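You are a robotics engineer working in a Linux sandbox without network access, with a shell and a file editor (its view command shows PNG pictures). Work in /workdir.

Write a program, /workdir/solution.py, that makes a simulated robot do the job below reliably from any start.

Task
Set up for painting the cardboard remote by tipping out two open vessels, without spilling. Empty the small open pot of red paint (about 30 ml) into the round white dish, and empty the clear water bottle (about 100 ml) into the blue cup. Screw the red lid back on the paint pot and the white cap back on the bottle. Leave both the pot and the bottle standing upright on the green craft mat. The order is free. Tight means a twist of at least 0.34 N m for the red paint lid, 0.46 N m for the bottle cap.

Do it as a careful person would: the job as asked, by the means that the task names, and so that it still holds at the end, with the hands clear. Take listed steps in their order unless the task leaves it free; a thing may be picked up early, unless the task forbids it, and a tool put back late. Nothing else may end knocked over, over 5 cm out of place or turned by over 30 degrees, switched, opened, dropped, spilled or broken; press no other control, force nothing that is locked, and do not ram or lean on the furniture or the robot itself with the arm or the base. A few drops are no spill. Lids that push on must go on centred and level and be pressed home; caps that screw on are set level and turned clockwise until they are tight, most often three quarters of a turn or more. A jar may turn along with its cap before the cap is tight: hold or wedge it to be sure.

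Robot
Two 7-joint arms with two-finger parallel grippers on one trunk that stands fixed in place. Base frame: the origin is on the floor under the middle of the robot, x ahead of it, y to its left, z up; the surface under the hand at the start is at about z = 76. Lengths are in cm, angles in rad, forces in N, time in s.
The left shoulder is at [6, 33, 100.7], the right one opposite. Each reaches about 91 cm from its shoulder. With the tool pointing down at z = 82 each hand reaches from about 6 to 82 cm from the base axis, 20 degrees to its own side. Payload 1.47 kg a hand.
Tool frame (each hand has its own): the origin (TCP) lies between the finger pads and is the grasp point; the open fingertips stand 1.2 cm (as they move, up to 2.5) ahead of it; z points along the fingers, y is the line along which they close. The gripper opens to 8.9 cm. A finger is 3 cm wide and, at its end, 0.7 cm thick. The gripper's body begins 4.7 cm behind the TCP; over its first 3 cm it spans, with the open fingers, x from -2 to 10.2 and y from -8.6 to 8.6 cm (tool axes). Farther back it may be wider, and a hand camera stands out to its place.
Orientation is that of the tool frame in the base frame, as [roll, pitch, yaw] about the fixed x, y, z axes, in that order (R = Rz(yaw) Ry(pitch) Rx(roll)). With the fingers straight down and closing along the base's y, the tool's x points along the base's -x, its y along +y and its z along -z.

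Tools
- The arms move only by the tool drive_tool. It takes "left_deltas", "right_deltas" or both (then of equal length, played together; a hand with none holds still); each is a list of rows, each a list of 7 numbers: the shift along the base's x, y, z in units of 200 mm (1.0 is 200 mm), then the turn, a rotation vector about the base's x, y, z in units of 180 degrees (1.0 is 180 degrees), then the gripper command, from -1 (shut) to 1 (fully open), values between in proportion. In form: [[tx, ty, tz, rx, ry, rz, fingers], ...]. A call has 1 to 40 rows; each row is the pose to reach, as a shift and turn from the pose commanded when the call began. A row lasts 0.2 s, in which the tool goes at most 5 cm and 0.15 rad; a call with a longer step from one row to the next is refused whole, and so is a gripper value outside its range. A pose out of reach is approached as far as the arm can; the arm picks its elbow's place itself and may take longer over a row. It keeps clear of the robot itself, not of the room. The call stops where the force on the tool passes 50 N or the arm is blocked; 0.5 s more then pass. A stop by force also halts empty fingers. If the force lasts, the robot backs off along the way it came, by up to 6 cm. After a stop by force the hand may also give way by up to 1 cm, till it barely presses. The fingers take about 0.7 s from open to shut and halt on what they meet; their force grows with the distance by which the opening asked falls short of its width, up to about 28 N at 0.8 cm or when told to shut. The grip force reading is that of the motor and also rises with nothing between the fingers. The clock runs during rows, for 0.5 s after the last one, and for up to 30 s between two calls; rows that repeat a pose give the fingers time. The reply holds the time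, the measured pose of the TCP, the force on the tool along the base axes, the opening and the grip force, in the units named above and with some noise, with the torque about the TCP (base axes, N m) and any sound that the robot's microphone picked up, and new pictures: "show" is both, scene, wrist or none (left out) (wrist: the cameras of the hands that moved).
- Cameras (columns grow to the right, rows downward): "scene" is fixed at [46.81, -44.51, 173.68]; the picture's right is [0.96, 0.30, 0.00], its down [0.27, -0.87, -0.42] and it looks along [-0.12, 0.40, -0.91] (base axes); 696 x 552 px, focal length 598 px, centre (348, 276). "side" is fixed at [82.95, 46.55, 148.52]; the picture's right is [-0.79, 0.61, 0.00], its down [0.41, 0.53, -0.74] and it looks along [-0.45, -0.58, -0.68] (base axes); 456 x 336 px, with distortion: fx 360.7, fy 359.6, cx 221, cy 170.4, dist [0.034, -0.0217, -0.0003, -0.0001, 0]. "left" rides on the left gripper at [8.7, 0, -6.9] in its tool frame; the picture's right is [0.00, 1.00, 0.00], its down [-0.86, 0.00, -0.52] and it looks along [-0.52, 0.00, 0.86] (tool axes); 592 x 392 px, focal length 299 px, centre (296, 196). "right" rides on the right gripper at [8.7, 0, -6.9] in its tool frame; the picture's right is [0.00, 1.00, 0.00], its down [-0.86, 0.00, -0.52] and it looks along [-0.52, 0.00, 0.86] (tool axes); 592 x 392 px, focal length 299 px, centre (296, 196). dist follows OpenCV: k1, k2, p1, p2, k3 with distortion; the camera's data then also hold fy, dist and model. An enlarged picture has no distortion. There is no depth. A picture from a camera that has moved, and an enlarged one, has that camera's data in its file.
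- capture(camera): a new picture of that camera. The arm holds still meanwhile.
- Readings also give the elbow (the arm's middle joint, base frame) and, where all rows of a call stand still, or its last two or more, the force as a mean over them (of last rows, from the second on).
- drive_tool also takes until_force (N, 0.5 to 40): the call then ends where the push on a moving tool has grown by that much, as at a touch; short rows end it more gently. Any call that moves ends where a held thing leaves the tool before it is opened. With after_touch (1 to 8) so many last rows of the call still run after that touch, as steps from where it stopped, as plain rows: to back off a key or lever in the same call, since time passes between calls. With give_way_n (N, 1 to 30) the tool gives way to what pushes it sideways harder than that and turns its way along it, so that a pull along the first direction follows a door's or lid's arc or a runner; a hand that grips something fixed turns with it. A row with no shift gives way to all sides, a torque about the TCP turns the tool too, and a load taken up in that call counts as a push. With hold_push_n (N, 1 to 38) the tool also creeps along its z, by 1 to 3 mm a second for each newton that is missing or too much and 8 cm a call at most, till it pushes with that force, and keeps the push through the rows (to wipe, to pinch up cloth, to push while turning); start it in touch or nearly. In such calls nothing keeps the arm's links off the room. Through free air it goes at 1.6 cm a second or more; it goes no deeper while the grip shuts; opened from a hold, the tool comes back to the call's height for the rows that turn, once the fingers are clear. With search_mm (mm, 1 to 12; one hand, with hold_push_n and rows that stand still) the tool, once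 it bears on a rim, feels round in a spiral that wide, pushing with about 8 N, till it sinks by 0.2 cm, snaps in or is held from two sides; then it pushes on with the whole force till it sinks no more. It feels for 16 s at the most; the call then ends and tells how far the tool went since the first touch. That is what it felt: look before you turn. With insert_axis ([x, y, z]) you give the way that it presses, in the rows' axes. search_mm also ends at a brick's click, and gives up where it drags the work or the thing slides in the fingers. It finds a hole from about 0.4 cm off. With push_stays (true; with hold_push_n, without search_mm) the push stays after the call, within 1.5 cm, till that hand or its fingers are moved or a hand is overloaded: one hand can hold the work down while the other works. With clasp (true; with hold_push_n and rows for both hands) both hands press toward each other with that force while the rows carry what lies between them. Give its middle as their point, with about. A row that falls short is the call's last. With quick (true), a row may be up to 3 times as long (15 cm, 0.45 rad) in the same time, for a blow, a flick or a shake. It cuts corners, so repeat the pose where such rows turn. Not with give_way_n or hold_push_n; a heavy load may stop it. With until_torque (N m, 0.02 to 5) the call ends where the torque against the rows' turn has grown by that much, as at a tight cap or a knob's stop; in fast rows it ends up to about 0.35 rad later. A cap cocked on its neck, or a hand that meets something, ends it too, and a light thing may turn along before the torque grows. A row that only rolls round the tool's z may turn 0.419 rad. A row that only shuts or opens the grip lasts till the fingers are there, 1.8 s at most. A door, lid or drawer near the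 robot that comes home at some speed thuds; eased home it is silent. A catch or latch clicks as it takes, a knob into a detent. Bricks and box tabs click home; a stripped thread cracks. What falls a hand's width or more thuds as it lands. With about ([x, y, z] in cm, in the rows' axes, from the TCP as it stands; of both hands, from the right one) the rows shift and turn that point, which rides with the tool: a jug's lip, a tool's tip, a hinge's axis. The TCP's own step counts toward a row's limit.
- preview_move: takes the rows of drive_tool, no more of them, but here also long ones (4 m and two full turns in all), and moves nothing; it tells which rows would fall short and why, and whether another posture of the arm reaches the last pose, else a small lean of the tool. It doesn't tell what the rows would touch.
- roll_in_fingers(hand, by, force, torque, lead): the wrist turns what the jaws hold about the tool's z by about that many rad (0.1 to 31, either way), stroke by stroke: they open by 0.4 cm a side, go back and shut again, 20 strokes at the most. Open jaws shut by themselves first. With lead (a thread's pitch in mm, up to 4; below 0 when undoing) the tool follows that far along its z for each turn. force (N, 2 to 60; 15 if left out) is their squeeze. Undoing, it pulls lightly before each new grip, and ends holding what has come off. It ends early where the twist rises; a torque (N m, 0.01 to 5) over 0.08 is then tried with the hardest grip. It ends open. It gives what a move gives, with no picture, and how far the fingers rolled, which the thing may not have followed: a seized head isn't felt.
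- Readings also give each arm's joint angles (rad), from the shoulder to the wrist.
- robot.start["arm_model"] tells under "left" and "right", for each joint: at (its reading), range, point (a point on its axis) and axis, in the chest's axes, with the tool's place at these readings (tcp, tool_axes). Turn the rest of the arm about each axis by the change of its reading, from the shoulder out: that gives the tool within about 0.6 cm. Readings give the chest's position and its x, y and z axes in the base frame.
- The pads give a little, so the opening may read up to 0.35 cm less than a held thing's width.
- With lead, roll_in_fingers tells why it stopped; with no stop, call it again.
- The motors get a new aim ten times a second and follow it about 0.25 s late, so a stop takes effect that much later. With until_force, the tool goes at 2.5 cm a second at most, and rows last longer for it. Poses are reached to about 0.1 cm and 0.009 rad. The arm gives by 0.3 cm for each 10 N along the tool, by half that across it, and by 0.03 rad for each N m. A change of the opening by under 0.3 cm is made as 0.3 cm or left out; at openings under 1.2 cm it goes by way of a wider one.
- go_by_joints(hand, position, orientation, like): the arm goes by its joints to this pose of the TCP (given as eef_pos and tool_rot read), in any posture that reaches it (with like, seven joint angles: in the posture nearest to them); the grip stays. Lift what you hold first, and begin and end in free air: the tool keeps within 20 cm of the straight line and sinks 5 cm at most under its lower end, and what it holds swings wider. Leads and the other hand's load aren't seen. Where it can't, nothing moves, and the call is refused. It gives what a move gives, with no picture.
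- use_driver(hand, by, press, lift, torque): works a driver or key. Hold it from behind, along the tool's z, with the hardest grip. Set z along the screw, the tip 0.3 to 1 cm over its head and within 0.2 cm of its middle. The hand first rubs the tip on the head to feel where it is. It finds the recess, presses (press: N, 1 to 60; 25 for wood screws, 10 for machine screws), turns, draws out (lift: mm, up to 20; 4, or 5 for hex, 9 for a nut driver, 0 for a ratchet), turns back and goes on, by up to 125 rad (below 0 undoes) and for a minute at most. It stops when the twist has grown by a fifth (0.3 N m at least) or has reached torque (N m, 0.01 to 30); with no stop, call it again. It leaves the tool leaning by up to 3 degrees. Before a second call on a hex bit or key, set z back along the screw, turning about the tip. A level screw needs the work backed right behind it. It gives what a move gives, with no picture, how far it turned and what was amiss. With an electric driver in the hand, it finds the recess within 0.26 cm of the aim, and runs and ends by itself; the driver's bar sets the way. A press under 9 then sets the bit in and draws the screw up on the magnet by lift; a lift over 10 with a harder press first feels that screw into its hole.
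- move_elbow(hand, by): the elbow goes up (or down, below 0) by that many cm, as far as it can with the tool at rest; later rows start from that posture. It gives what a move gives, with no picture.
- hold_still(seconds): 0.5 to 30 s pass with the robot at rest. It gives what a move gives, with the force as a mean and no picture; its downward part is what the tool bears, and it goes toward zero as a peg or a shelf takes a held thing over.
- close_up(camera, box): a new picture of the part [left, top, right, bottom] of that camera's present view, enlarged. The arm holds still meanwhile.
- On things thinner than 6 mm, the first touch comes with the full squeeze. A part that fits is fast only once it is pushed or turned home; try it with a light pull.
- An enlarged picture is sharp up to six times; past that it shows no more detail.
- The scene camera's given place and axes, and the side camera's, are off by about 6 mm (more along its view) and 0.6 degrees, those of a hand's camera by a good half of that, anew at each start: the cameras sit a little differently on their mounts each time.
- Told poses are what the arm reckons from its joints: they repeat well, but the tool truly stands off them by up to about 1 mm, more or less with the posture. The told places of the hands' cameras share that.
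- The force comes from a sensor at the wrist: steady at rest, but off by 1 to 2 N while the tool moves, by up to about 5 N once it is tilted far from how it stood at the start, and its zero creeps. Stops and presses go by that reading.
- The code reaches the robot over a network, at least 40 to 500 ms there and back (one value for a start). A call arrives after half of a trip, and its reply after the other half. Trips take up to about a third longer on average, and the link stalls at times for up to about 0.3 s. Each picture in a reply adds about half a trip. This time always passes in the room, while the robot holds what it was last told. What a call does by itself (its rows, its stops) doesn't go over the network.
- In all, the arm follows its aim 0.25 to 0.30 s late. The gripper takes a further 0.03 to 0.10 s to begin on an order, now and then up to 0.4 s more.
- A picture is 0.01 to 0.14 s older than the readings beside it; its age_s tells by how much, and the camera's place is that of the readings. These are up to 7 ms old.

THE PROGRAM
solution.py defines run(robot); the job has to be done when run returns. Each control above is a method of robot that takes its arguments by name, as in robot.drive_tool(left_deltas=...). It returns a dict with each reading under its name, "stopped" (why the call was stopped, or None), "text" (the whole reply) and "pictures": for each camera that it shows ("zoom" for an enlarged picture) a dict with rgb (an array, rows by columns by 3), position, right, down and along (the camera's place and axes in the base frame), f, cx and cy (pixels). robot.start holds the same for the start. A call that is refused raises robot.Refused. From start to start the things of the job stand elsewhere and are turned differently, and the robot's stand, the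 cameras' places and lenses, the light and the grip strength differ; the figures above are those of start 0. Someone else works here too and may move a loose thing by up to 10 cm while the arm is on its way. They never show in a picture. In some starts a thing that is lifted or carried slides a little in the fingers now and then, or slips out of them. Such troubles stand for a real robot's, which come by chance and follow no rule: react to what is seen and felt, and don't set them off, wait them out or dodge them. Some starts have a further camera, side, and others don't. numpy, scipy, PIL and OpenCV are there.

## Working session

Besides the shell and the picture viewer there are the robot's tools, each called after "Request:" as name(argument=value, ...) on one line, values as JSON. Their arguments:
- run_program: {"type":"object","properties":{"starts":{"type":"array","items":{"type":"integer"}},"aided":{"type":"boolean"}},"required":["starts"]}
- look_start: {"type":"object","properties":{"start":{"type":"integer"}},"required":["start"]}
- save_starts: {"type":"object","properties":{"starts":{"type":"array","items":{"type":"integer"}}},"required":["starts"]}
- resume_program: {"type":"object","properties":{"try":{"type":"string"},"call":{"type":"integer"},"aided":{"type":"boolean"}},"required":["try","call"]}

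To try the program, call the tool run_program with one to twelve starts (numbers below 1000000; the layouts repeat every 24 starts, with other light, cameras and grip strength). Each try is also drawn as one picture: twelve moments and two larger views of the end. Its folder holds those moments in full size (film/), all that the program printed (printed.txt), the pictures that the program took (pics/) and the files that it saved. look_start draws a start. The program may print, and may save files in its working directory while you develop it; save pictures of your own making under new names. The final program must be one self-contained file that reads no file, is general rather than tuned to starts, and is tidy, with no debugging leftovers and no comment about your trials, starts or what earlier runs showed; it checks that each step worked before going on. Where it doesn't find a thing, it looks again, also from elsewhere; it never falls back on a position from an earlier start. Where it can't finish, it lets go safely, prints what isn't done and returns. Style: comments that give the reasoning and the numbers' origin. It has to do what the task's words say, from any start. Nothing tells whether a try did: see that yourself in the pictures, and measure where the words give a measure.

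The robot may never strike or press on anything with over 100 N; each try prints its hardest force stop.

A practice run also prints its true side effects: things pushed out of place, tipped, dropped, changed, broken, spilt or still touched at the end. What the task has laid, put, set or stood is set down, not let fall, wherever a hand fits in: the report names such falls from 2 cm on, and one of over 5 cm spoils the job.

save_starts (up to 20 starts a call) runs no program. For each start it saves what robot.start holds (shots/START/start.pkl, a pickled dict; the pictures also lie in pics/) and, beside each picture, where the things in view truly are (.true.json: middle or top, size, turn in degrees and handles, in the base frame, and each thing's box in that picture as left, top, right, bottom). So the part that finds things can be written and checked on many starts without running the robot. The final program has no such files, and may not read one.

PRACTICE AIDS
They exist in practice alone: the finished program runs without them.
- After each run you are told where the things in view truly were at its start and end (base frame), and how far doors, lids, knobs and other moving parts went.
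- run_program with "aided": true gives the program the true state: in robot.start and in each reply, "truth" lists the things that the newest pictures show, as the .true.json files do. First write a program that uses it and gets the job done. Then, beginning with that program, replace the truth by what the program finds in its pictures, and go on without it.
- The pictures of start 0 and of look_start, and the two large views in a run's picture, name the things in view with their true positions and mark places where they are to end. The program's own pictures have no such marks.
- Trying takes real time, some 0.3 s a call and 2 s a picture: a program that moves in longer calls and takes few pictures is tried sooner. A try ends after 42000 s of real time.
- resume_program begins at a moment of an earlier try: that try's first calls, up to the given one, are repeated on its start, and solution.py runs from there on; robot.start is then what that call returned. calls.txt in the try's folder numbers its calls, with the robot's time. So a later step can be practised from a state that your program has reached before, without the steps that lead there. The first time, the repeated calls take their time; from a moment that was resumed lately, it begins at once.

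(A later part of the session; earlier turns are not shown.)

View /workdir/tmp/a.png

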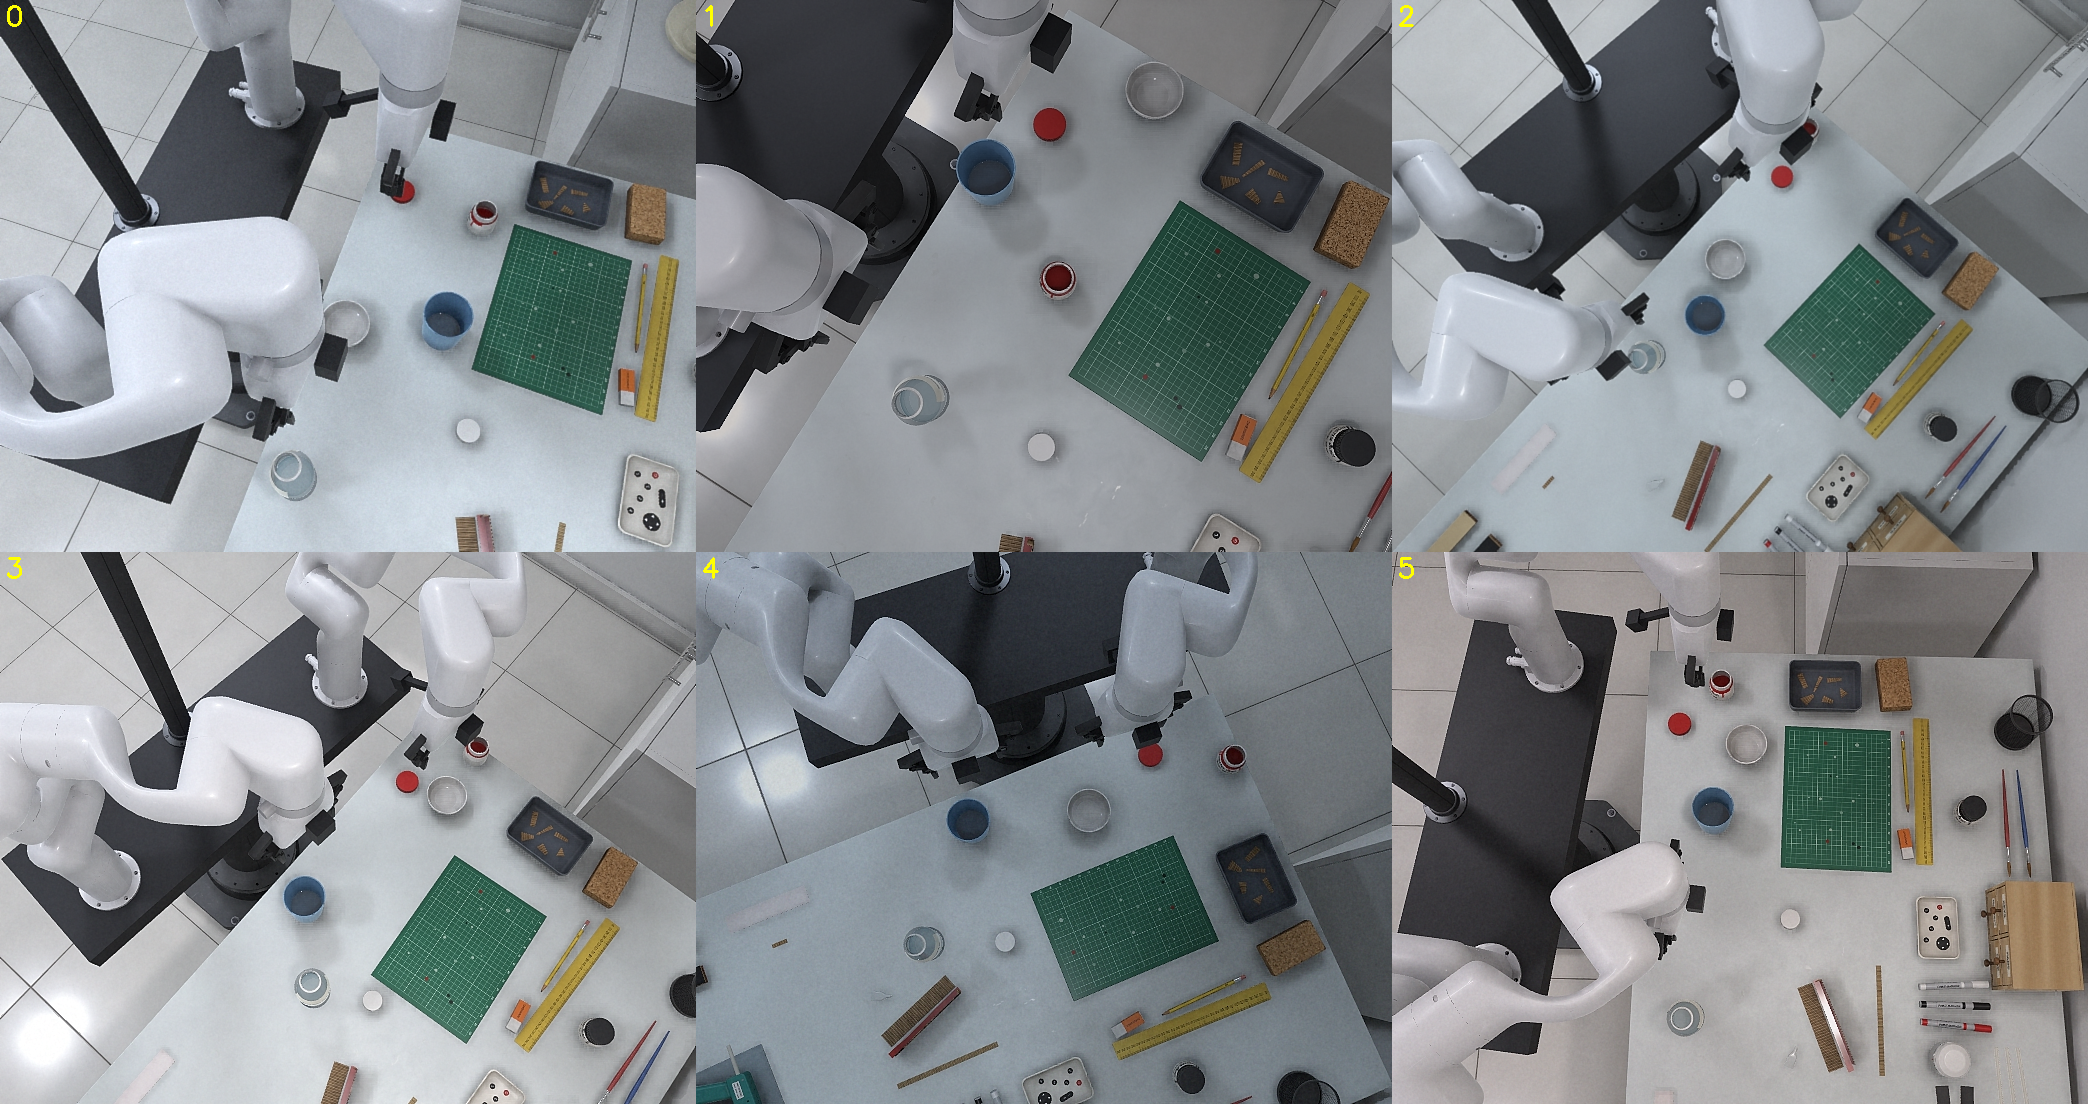

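View /workdir/tmp/b.png

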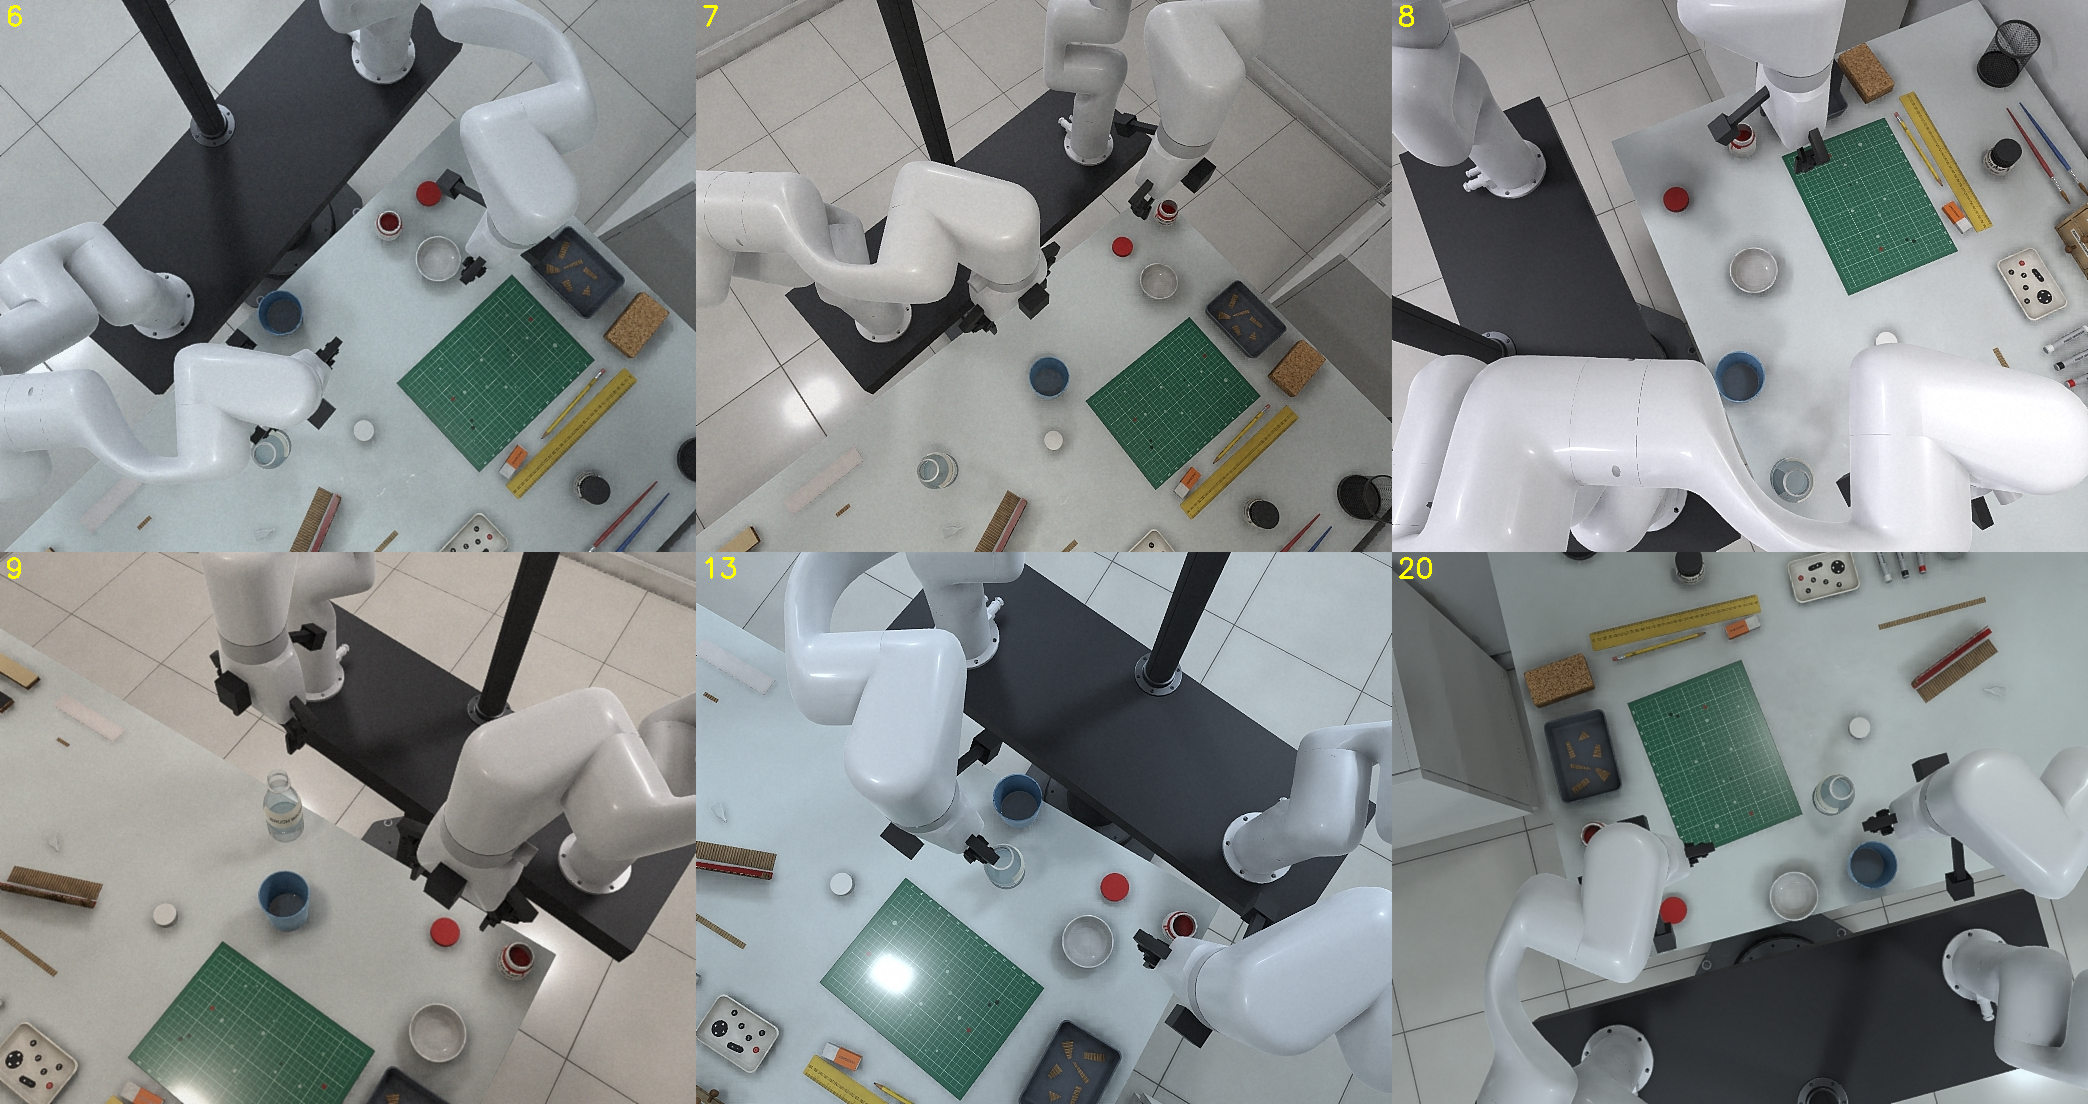

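```bash
cd /workdir; cat > base.py <<'E'
import numpy as np, cv2, pickle, time
from scipy.spatial.transform import Rotation as Rot
def rpy(r): return Rot.from_euler('xyz', r).as_matrix()
def frame(heading, pitch, roll=0.0):
    z=np.array([np.cos(heading)*np.cos(pitch), np.sin(heading)*np.cos(pitch), -np.sin(pitch)])
    x=np.array([np.cos(heading)*np.sin(pitch), np.sin(heading)*np.sin(pitch), np.cos(pitch)])
    R=np.column_stack([x,np.cross(z,x),z])
    return R@Rot.from_rotvec([0,0,roll]).as_matrix()
def proj(pic,P):
    d=np.asarray(P,float)-pic['position']
    z=d@pic['along']
    return np.stack([pic['cx']+pic['f']*(d@pic['right'])/z, pic['cy']+pic['f']*(d@pic['down'])/z],-1)
class Bot:
    def __init__(s,robot):
        s.r=robot; s.last=robot.start; s.grip={'left':1.0,'right':1.0}
    def pose(s,h): return np.array(s.last[h+'_eef_pos']), rpy(s.last[h+'_tool_rot'])
    def q(s,h): return np.array(s.last[h+'_joint angles'])
    def call(s,name,**k):
        s.last=getattr(s.r,name)(**k); return s.last
    def path(s,h,poses,**k):
        for i in range(0,len(poses),40):
            p0,R0=s.pose(h)
            rows=[list((np.array(p)-p0)/20)+list(Rot.from_matrix(R@R0.T).as_rotvec()/np.pi)+[s.grip[h]] for p,R in poses[i:i+40]]
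            rep=s.call('drive_tool',**{h+'_deltas':[[float(v) for v in r] for r in rows]},**k)
            if rep['stopped']: print('stopped',rep['stopped']); break
        return rep
    def move(s,h,p=None,R=None,step=4.0,ang=0.13,**k):
        p0,R0=s.pose(h)
        p=p0 if p is None else np.array(p,float); R=R0 if R is None else R
        rv=Rot.from_matrix(R@R0.T).as_rotvec()
        n=max(1,int(np.ceil(max(np.linalg.norm(p-p0)/step,np.linalg.norm(rv)/ang))))
        return s.path(h,[(p0+(p-p0)*t,Rot.from_rotvec(rv*t).as_matrix()@R0) for t in np.arange(1,n+1)/n],**k)
    def fingers(s,h,g,**k):
        s.grip[h]=g
        return s.call('drive_tool',**{h+'_deltas':[[0,0,0,0,0,0,g]]},**k)
    def zoom(s,cam,pic,P,rad):
        uv=proj(pic,P); r=pic['f']*rad/np.linalg.norm(np.array(P)-pic['position'])
        H,W=pic['rgb'].shape[:2]
        box=[int(max(0,uv[0]-r)),int(max(0,uv[1]-r)),int(min(W,uv[0]+r)),int(min(H,uv[1]+r))]
        return s.r.close_up(camera=cam,box=box)
E
cat base.py > solution.py; cat >> solution.py <<'E'
def run(robot):
    b=Bot(robot)
    T={t['name']:t for t in robot.start['truth'] if 'centre' in t} if isinstance(robot.start['truth'],list) else None
    print(type(robot.start['truth']), robot.start['truth'])
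    P=robot.start['pictures']
    for n,r in (('red paint pot',5),('water bottle',10),('brush water cup',7),('mixing dish',6),('red paint lid',4),('bottle cap',4)):
        rep=b.zoom('side',P['side'],T[n]['centre'],r)
        print(rep['text']); print({k:(v.shape if k=='rgb' else v) for k,v in rep['pictures']['zoom'].items()})
    for n,r,c in (('red paint pot',5,'left'),('water bottle',10,'right'),('brush water cup',7,'left'),('mixing dish',6,'left'),('red paint lid',4,'left'),('bottle cap',4,'right')):
        rep=b.zoom(c,P[c],T[n]['centre'],r)
    rep=b.zoom('side',P['side'],b.pose('left')[0]+[0,0,8],20)
    rep=b.move('left',[38,15,100],show='both')
    print(rep['text']); print(rep.keys())
    rep=robot.preview_move(left_deltas=[[3,0,0,0,0,0,1]])
    print(rep)
E
```

```text
(no output)
```

Request:
run_program(starts=[0], aided=true)

```text
start 0: the program ran to its end; ended at 5 s after 15 calls; force stops 0; side effects: none; picture: runs/003_start0/film.png
truly, at the start (base frame, cm): red paint pot middle [53.4, 16.5, 78.7], turned -116.0 degrees; mixing dish middle [35.5, -10.9, 77.5], turned -93.0 degrees; green craft mat top [69.7, 2.9, 76.3], turned -92.0 degrees; water bottle middle [35.8, -36.9, 84.4], turned -85.0 degrees; brush water cup middle [51.5, -6.5, 80.3], turned -141.0 degrees; red paint lid middle [37.6, 18.8, 76.6], turned -92.0 degrees; bottle cap middle [59.5, -21.8, 76.8], turned -92.0 degrees; green craft mat middle [69.7, 2.9, 76.1], turned -93.0 degrees; card offcut middle [64.4, 24.5, 76.5], turned 38.0 degrees; card offcut middle [63.5, 28.6, 76.5], turned -67.0 degrees
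truly, at the end (base frame, cm): red paint pot middle [53.4, 16.5, 78.7], turned -116.0 degrees; mixing dish middle [35.5, -10.9, 77.5], turned -93.0 degrees; green craft mat top [69.7, 2.9, 76.3], turned -92.0 degrees; water bottle middle [35.8, -36.9, 84.4], turned -85.0 degrees; brush water cup middle [51.5, -6.5, 80.3], turned -141.0 degrees; red paint lid middle [37.6, 18.8, 76.6], turned -92.0 degrees; card offcut middle [64.4, 24.5, 76.5], turned 38.0 degrees; card offcut middle [63.5, 28.6, 76.5], turned -67.0 degrees; card offcut middle [66.6, 27.7, 76.5], turned -112.0 degrees; scrap tray middle [67.8, 26.5, 77.5], turned -92.0 degrees; card offcut middle [68.5, 24.1, 76.5], turned -22.0 degrees; green craft mat middle [69.7, 2.9, 76.1], turned -93.0 degrees; bottle cap middle [59.5, -21.8, 76.8], turned -92.0 degrees; card offcut middle [70.1, 28.8, 76.5], turned 8.0 degrees; card offcut middle [71.6, 25.9, 76.5], turned 123.0 degrees
ight_finger_gap', 'right_grasp_force', 'right_joint angles', 'right_elbow', "left joints allow a turn about the tool's z of", 'chest position', 'chest axes', 'truth', 'pictures'])
{'stopped': None, 'text': 'left hand would fall short: row 1 (row 1: the arm is stretched; short by 26.7 cm and 0.0 rad; no clear posture reaches the last pose from here)', 'left hand would fall short': 'row 1 (row 1: the arm is stretched; short by 26.7 cm and 0.0 rad; no clear posture reaches the last pose from here)', 'truth': [{'name': 'red paint pot', 'centre': [53.4, 16.5, 78.7], 'size': [5.2, 5.2, 5.4], 'yaw': -116.0, 'tilt': 0, 'foot_top_z': [76.0, 81.4]}, {'name': 'mixing dish', 'centre': [35.5, -10.9, 77.5], 'size': [8.5, 8.3, 3.0], 'yaw': -93.0, 'tilt': 0, 'foot_top_z': [76.0, 79.0]}, {'name': 'green craft mat', 'top': [69.7, 2.9, 76.3], 'size':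 [29.0, 21.0], 'yaw': -92.0}, {'name': 'water bottle', 'centre': [35.8, -36.9, 84.4], 'size': [6.4, 6.4, 16.8], 'yaw': -85.0, 'tilt': 0, 'foot_top_z': [76.0, 92.8]}, {'name': 'brush water cup', 'centre': [51.5, -6.5, 80.3], 'size': [8.0, 7.8, 8.5], 'yaw': -141.0, 'tilt': 0, 'foot_top_z': [76.0, 84.5]}, {'name': 'red paint lid', 'centre': [37.6, 18.8, 76.6], 'size': [4.8, 4.7, 1.2], 'yaw': -92.0, 'tilt': 0, 'foot_top_z': [76.0, 77.2]}, {'name': 'card offcut', 'centre': [64.4, 24.5, 76.5], 'size': [2.6, 2.0, 0.2], 'yaw': 38.0, 'tilt': 0, 'foot_top_z': [76.4, 76.6]}, {'name': 'card offcut', 'centre': [63.5, 28.6, 76.5], 'size': [3.4, 1.2, 0.2], 'yaw': -67.0, 'tilt': 0, 'foot_top_z': [76.4, 76.6]}, {'name': 'card offcut', 'centre': [66.6, 27.7, 76.5], 'size': [3.8, 0.8, 0.2], 'yaw': -112.0, 'tilt': 0, 'foot_top_z': [76.4, 76.6]}, {'name': 'scrap tray', 'centre': [67.8, 26.5, 77.5], 'size': [11.0, 15.0, 3.0], 'yaw': -92.0, 'tilt': 0, 'foot_top_z': [76.0, 79.0]}, {'name': 'card offcut', 'centre': [68.5, 24.1, 76.5], 'size': [2.2, 1.5, 0.2], 'yaw': -22.0, 'tilt': 0, 'foot_top_z': [76.4, 76.6]}, {'name': 'green craft mat', 'centre': [69.7, 2.9, 76.1], 'size': [30.0, 22.0, 0.3], 'yaw': -93.0, 'tilt': 0, 'foot_top_z': [76.0, 76.3]}, {'name': 'bottle cap', 'centre': [59.5, -21.8, 76.8], 'size': [3.8, 3.8, 1.6], 'yaw': -92.0, 'tilt': 0, 'foot_top_z': [76.0, 77.6]}, {'name': 'card offcut', 'centre': [70.1, 28.8, 76.5], 'size': [3.0, 1.0, 0.2], 'yaw': 8.0, 'tilt': 0, 'foot_top_z': [76.4, 76.6]}, {'name': 'card offcut', 'centre': [71.6, 25.9, 76.5], 'size': [1.8, 1.7, 0.2], 'yaw': 123.0, 'tilt': 0, 'foot_top_z': [76.4, 76.6]}], 'pictures': {}}
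```

```bash
cd /workdir; ls runs/003_start0 runs/003_start0/*/; cat runs/003_start0/calls.txt; sed -n '2,$p' runs/003_start0/printed.txt | cut -c1-300 | tail -32; cat > grid.py <<'E'
import sys,cv2,numpy as np,os
out,cols,w=sys.argv[1],int(sys.argv[2]),int(sys.argv[3])
ims=[]
for f in sys.argv[4:]:
    im=cv2.imread(f); s=w/im.shape[1]
    im=cv2.resize(im,(w,int(im.shape[0]*s)),interpolation=cv2.INTER_AREA if s<1 else cv2.INTER_CUBIC)
    cv2.putText(im,os.path.basename(f)[:-4],(3,14),0,0.45,(0,255,255),1)
    ims.append(im)
H=max(i.shape[0] for i in ims)
ims=[np.pad(i,((0,H-i.shape[0]),(0,0),(0,0))) for i in ims]
while len(ims)%cols: ims.append(ims[0]*0)
cv2.imwrite(out,np.vstack([np.hstack(ims[i:i+cols]) for i in range(0,len(ims),cols)]))
E
python3 grid.py tmp/a.png 5 380 runs/003_start0/pics/*zoom*.png
```

```text
runs/003_start0:
calls.txt
film
film.png
pics
printed.txt
solution.py

runs/003_start0/film/:
00_0s.png
01_0s.png
02_0s.png
03_5s.png
04_5s.png
05_5s.png
06_5s.png
07_5s.png
08_5s.png
09_5s.png
10_5s.png
11_5s.png

runs/003_start0/pics/:
000_left.json
000_left.png
000_right.json
000_right.png
000_scene.json
000_scene.png
000_side.json
000_side.png
001_zoom.json
001_zoom.png
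002_zoom.json
002_zoom.png
003_zoom.json
003_zoom.png
004_zoom.json
004_zoom.png
005_zoom.json
005_zoom.png
006_zoom.json
006_zoom.png
007_zoom.json
007_zoom.png
008_zoom.json
008_zoom.png
009_zoom.json
009_zoom.png
010_zoom.json
010_zoom.png
011_zoom.json
011_zoom.png
012_zoom.json
012_zoom.png
013_zoom.json
013_zoom.png
014_left.json
014_left.png
014_scene.json
014_scene.png
1 0.1 s close_up
2 0.3 s close_up
3 0.5 s close_up
4 0.7 s close_up
5 0.9 s close_up
6 1.0 s close_up
7 1.2 s close_up
8 1.4 s close_up
9 1.6 s close_up
10 1.8 s close_up
11 2.0 s close_up
12 2.2 s close_up
13 2.4 s close_up
14 4.5 s drive_tool
15 4.8 s preview_move
5.30 times; it has an f, cx and cy of its own
{'position': array([ 82.95,  46.55, 148.52]), 'right': array([-0.7896,  0.6137,  0.    ]), 'down': array([ 0.4145,  0.5334, -0.7374]), 'along': array([-0.4525, -0.5822, -0.6755]), 'f': 1910.9, 'cx': 466.0, 'cy': 452.8, 'age_s': 0.065, 'rgb': (334, 456, 3)}
6.06 times; it has an f, cx and cy of its own
{'position': array([ 82.95,  46.55, 148.52]), 'right': array([-0.7896,  0.6137,  0.    ]), 'down': array([ 0.4145,  0.5334, -0.7374]), 'along': array([-0.4525, -0.5822, -0.6755]), 'f': 2186.8, 'cx': 418.7, 'cy': -46.3, 'age_s': 0.055, 'rgb': (334, 456, 3)}
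7.94 times; it has an f, cx and cy of its own
{'position': array([ 82.95,  46.55, 148.52]), 'right': array([-0.7896,  0.6137,  0.    ]), 'down': array([ 0.4145,  0.5334, -0.7374]), 'along': array([-0.4525, -0.5822, -0.6755]), 'f': 2862.6, 'cx': 172.3, 'cy': 114.3, 'age_s': 0.046, 'rgb': (334, 456, 3)}
10.44 times; it has an f, cx and cy of its own
{'position': array([ 82.95,  46.55, 148.52]), 'right': array([-0.7896,  0.6137,  0.    ]), 'down': array([ 0.4145,  0.5334, -0.7374]), 'along': array([-0.4525, -0.5822, -0.6755]), 'f': 3767.4, 'cx': -594.5, 'cy': -685.4, 'age_s': 0.103, 'rgb': (334, 456, 3)}
11.49 times; it has an f, cx and cy of its own
{'position': array([ 82.95,  46.55, 148.52]), 'right': array([-0.7896,  0.6137,  0.    ]), 'down': array([ 0.4145,  0.5334, -0.7374]), 'along': array([-0.4525, -0.5822, -0.6755]), 'f': 4143.0, 'cx': 1213.7, 'cy': -110.5, 'age_s': 0.083, 'rgb': (334, 456, 3)}
t: 4.5
left_eef_pos: [37.99, 14.96, 100.0]
left_tool_rot: [3.142, 0.0, 3.142]
left_contact_force: [0.1, 0.2, -0.2]
left_torque: [-0.03, 0.02, 0.01]
left_finger_gap: 8.89
left_grasp_force: 0.1
left_joint angles: [0.59, -0.367, -0.066, 2.309, -0.026, 1.199, -2.604]
left_elbow: [1.52, 36.41, 129.9]
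right_eef_pos: [35.87, -29.2, 110.45]
right_tool_rot: [-3.14, 0.0, -3.14]
right_contact_force: [0.0, -0.1, -0.1]
right_torque: [0.01, 0.0, 0.0]
right_finger_gap: 8.89
right_grasp_force: 0.1
right_joint angles: [1.073, -0.777, -0.581, 2.152, -0.398, 1.669, -2.548]
right_elbow: [0.21, -49.71, 124.69]
left joints allow a turn about the tool's z of: [0.524, -6.283]
chest position: [-0.0, -0.0, 100.7]
chest axes: [[1.0, 0.0, 0.0], [0.0, 1.0, 0.0], [0.0, 0.0, 1.0]]
dict_keys(['stopped', 'text', 't', 'left_eef_pos', 'left_tool_rot', 'left_contact_force', 'left_torque', 'left_finger_gap', 'left_grasp_force', 'left_joint angles', 'left_elbow', 'right_eef_pos', 'right_tool_rot', 'right_contact_force', 'right_torque', 'right_finger_gap', 'right_grasp_force', 'right
{'stopped': None, 'text': 'left hand would fall short: row 1 (row 1: the arm is stretched; short by 26.7 cm and 0.0 rad; no clear posture reaches the last pose from here)', 'left hand would fall short': 'row 1 (row 1: the arm is stretched; short by 26.7 cm and 0.0 rad; no clear posture reaches the l
```

View /workdir/tmp/a.png

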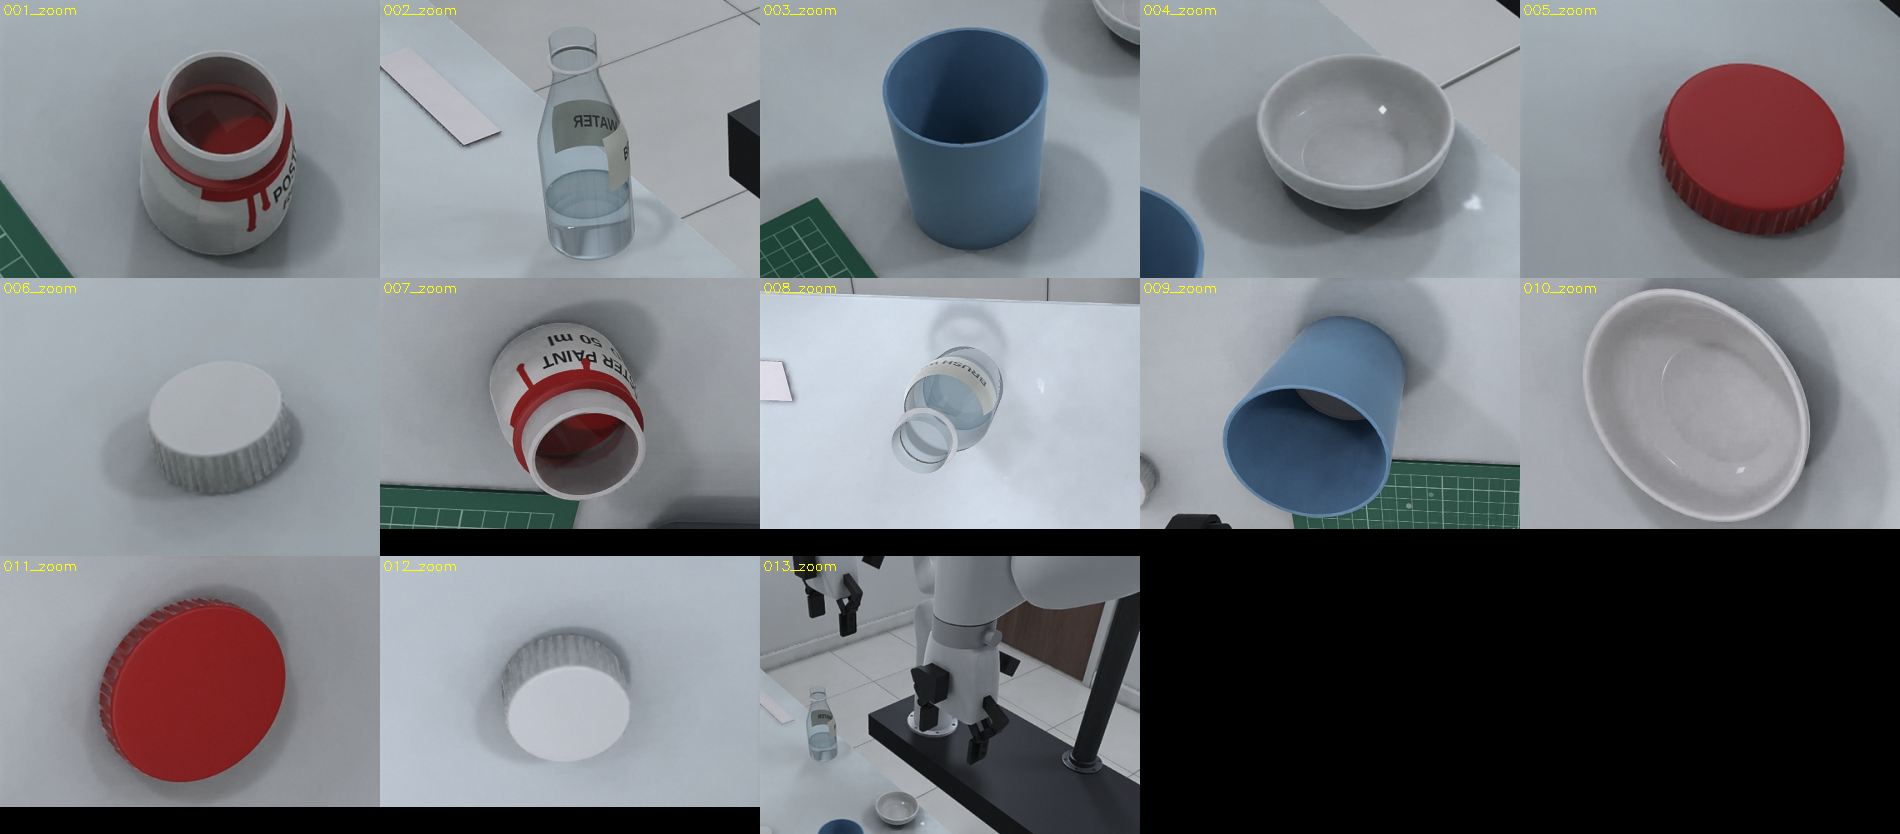

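```bash
cd /workdir; cat base.py > solution.py; cat >> solution.py <<'E'
def run(robot):
    b=Bot(robot); log=[]
    def shot(tag,h,rad=24,cams=('scene','side')):
        p,R=b.pose(h)
        print(tag,np.round(p,1),b.q(h),b.last[h+'_finger_gap'])
        for cam in cams:
            rep=b.zoom(cam,robot.start['pictures'][cam],p-R[:,2]*14,rad)
            log.append((tag,cam,p,R,b.q(h),rep['pictures']['zoom']))
    sc=robot.start['pictures']['scene']['position']
    b.move('left',[35,35,110])
    tgt=np.array([62,-12,104.])
    mid=tgt-[10,0,0]; v=sc-mid; v/=np.linalg.norm(v)
    a=np.arctan2(-v[1],v[2])
    b.move('right',[55,-20,110],frame(0,np.pi/2)@Rot.from_rotvec([0,0,np.pi*0.99]).as_matrix() if False else None)
    print(b.q('right'))
    b.move('right',tgt,frame(0,0,np.pi)); shot('r180','right')
    for k,roll in enumerate((np.pi+a,np.pi/2+a,a)):
        b.move('right',tgt,frame(0,0,roll)); shot('roll%d'%k,'right',cams=('scene',))
        if k in (0,2):
            b.fingers('right',0.15); shot('roll%d_52'%k,'right',cams=('scene',)); b.fingers('right',1)
    pickle.dump(log,open('grip.pkl','wb'))
E
```

```text
(no output)
```

Request:
run_program(starts=[0])

```text
start 0: the program ran to its end; ended at 24 s after 17 calls; force stops 0; side effects: none; picture: runs/004_start0/film.png
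truly, at the start (base frame, cm): red paint pot middle [53.4, 16.5, 78.7], turned -116.0 degrees; mixing dish middle [35.5, -10.9, 77.5], turned -93.0 degrees; green craft mat top [69.7, 2.9, 76.3], turned -92.0 degrees; water bottle middle [35.8, -36.9, 84.4], turned -85.0 degrees; brush water cup middle [51.5, -6.5, 80.3], turned -141.0 degrees; red paint lid middle [37.6, 18.8, 76.6], turned -92.0 degrees; bottle cap middle [59.5, -21.8, 76.8], turned -92.0 degrees; green craft mat middle [69.7, 2.9, 76.1], turned -93.0 degrees; card offcut middle [64.4, 24.5, 76.5], turned 38.0 degrees; card offcut middle [63.5, 28.6, 76.5], turned -67.0 degrees
truly, at the end (base frame, cm): red paint pot middle [53.4, 16.5, 78.7], turned -116.0 degrees; mixing dish middle [35.5, -10.9, 77.5], turned -93.0 degrees; green craft mat top [69.7, 2.9, 76.3], turned -92.0 degrees; water bottle middle [35.8, -36.9, 84.4], turned -85.0 degrees; brush water cup middle [51.5, -6.5, 80.3], turned -141.0 degrees; bottle cap middle [59.5, -21.8, 76.8], turned -92.0 degrees; green craft mat middle [69.7, 2.9, 76.1], turned -93.0 degrees; eraser middle [82.9, -6.9, 76.6], turned -84.0 degrees; red paint lid middle [37.6, 18.8, 76.6], turned -92.0 degrees; number key middle [86.2, -20.2, 76.5], turned -62.0 degrees; number key middle [85.7, -25.9, 76.5], turned -99.0 degrees; number key middle [86.9, -23.7, 76.5], turned -116.0 degrees; number key middle [87.8, -21.7, 76.5], turned 122.0 degrees; power key middle [88.8, -19.6, 76.5], turned 119.0 degrees; key dish middle [88.0, -23.6, 76.6], turned -92.0 degrees; remote shell middle [67.3, -41.6, 77.7], turned -70.0 degrees
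[ 1.204  0.201 -1.073  1.529  0.176  1.518 -3.012]
r180 [ 62. -12. 104.] [ 1.08   0.047 -0.572  2.32  -2.471  0.895 -0.429] 8.89
roll0 [ 62. -12. 104.] [ 1.058  0.047 -0.548  2.321 -2.47   0.899  0.   ] 8.89
roll0_52 [ 62.  -11.9 104. ] [ 1.058e+00  4.700e-02 -5.460e-01  2.320e+00 -2.468e+00  9.010e-01
 -2.000e-03] 5.08
roll1 [ 62. -12. 104.] [ 1.037  0.049 -0.525  2.321 -2.463  0.904 -1.569] 8.89
roll2 [ 62.  -12.  104.1] [ 1.789  0.143 -1.304  2.306 -2.461  0.824 -3.051] 8.89
roll2_52 [ 62. -12. 104.] [ 1.782  0.148 -1.297  2.304 -2.459  0.822 -3.047] 5.08
```

```bash
cd /workdir; cat > ov.py <<'E'
from base import *
log=pickle.load(open('runs/004_start0/grip.pkl','rb'))
ims=[]
for tag,cam,p,R,q,pic in log:
    if tag not in ('roll0','roll0_52','roll1','roll2'): continue
    im=cv2.resize(pic['rgb'][:,:,::-1],None,fx=1.4,fy=1.4)
    ax=0 if tag=='roll1' else 1
    for zz in range(0,-35,-5):
        a,b=proj(pic,[p+R[:,2]*zz+R[:,ax]*10,p+R[:,2]*zz-R[:,ax]*10])*1.4
        cv2.line(im,tuple(a.astype(int)),tuple(b.astype(int)),(0,255,255),1)
        cv2.putText(im,str(zz),tuple(a.astype(int)),0,0.5,(0,0,255),1)
    for xx in range(-10,11,5):
        a,b=proj(pic,[p+R[:,2]*3+R[:,ax]*xx,p-R[:,2]*30+R[:,ax]*xx])*1.4
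        cv2.line(im,tuple(a.astype(int)),tuple(b.astype(int)),(0,255,255),1)
        cv2.putText(im,'xy'[ax]+str(xx),tuple(a.astype(int)),0,0.5,(0,0,255),1)
    ims.append(im[:760])
cv2.imwrite('tmp/a.png',np.vstack([np.hstack(ims[:2]),np.hstack(ims[2:])]))
E
python3 ov.py
```

```text
(no output)
```

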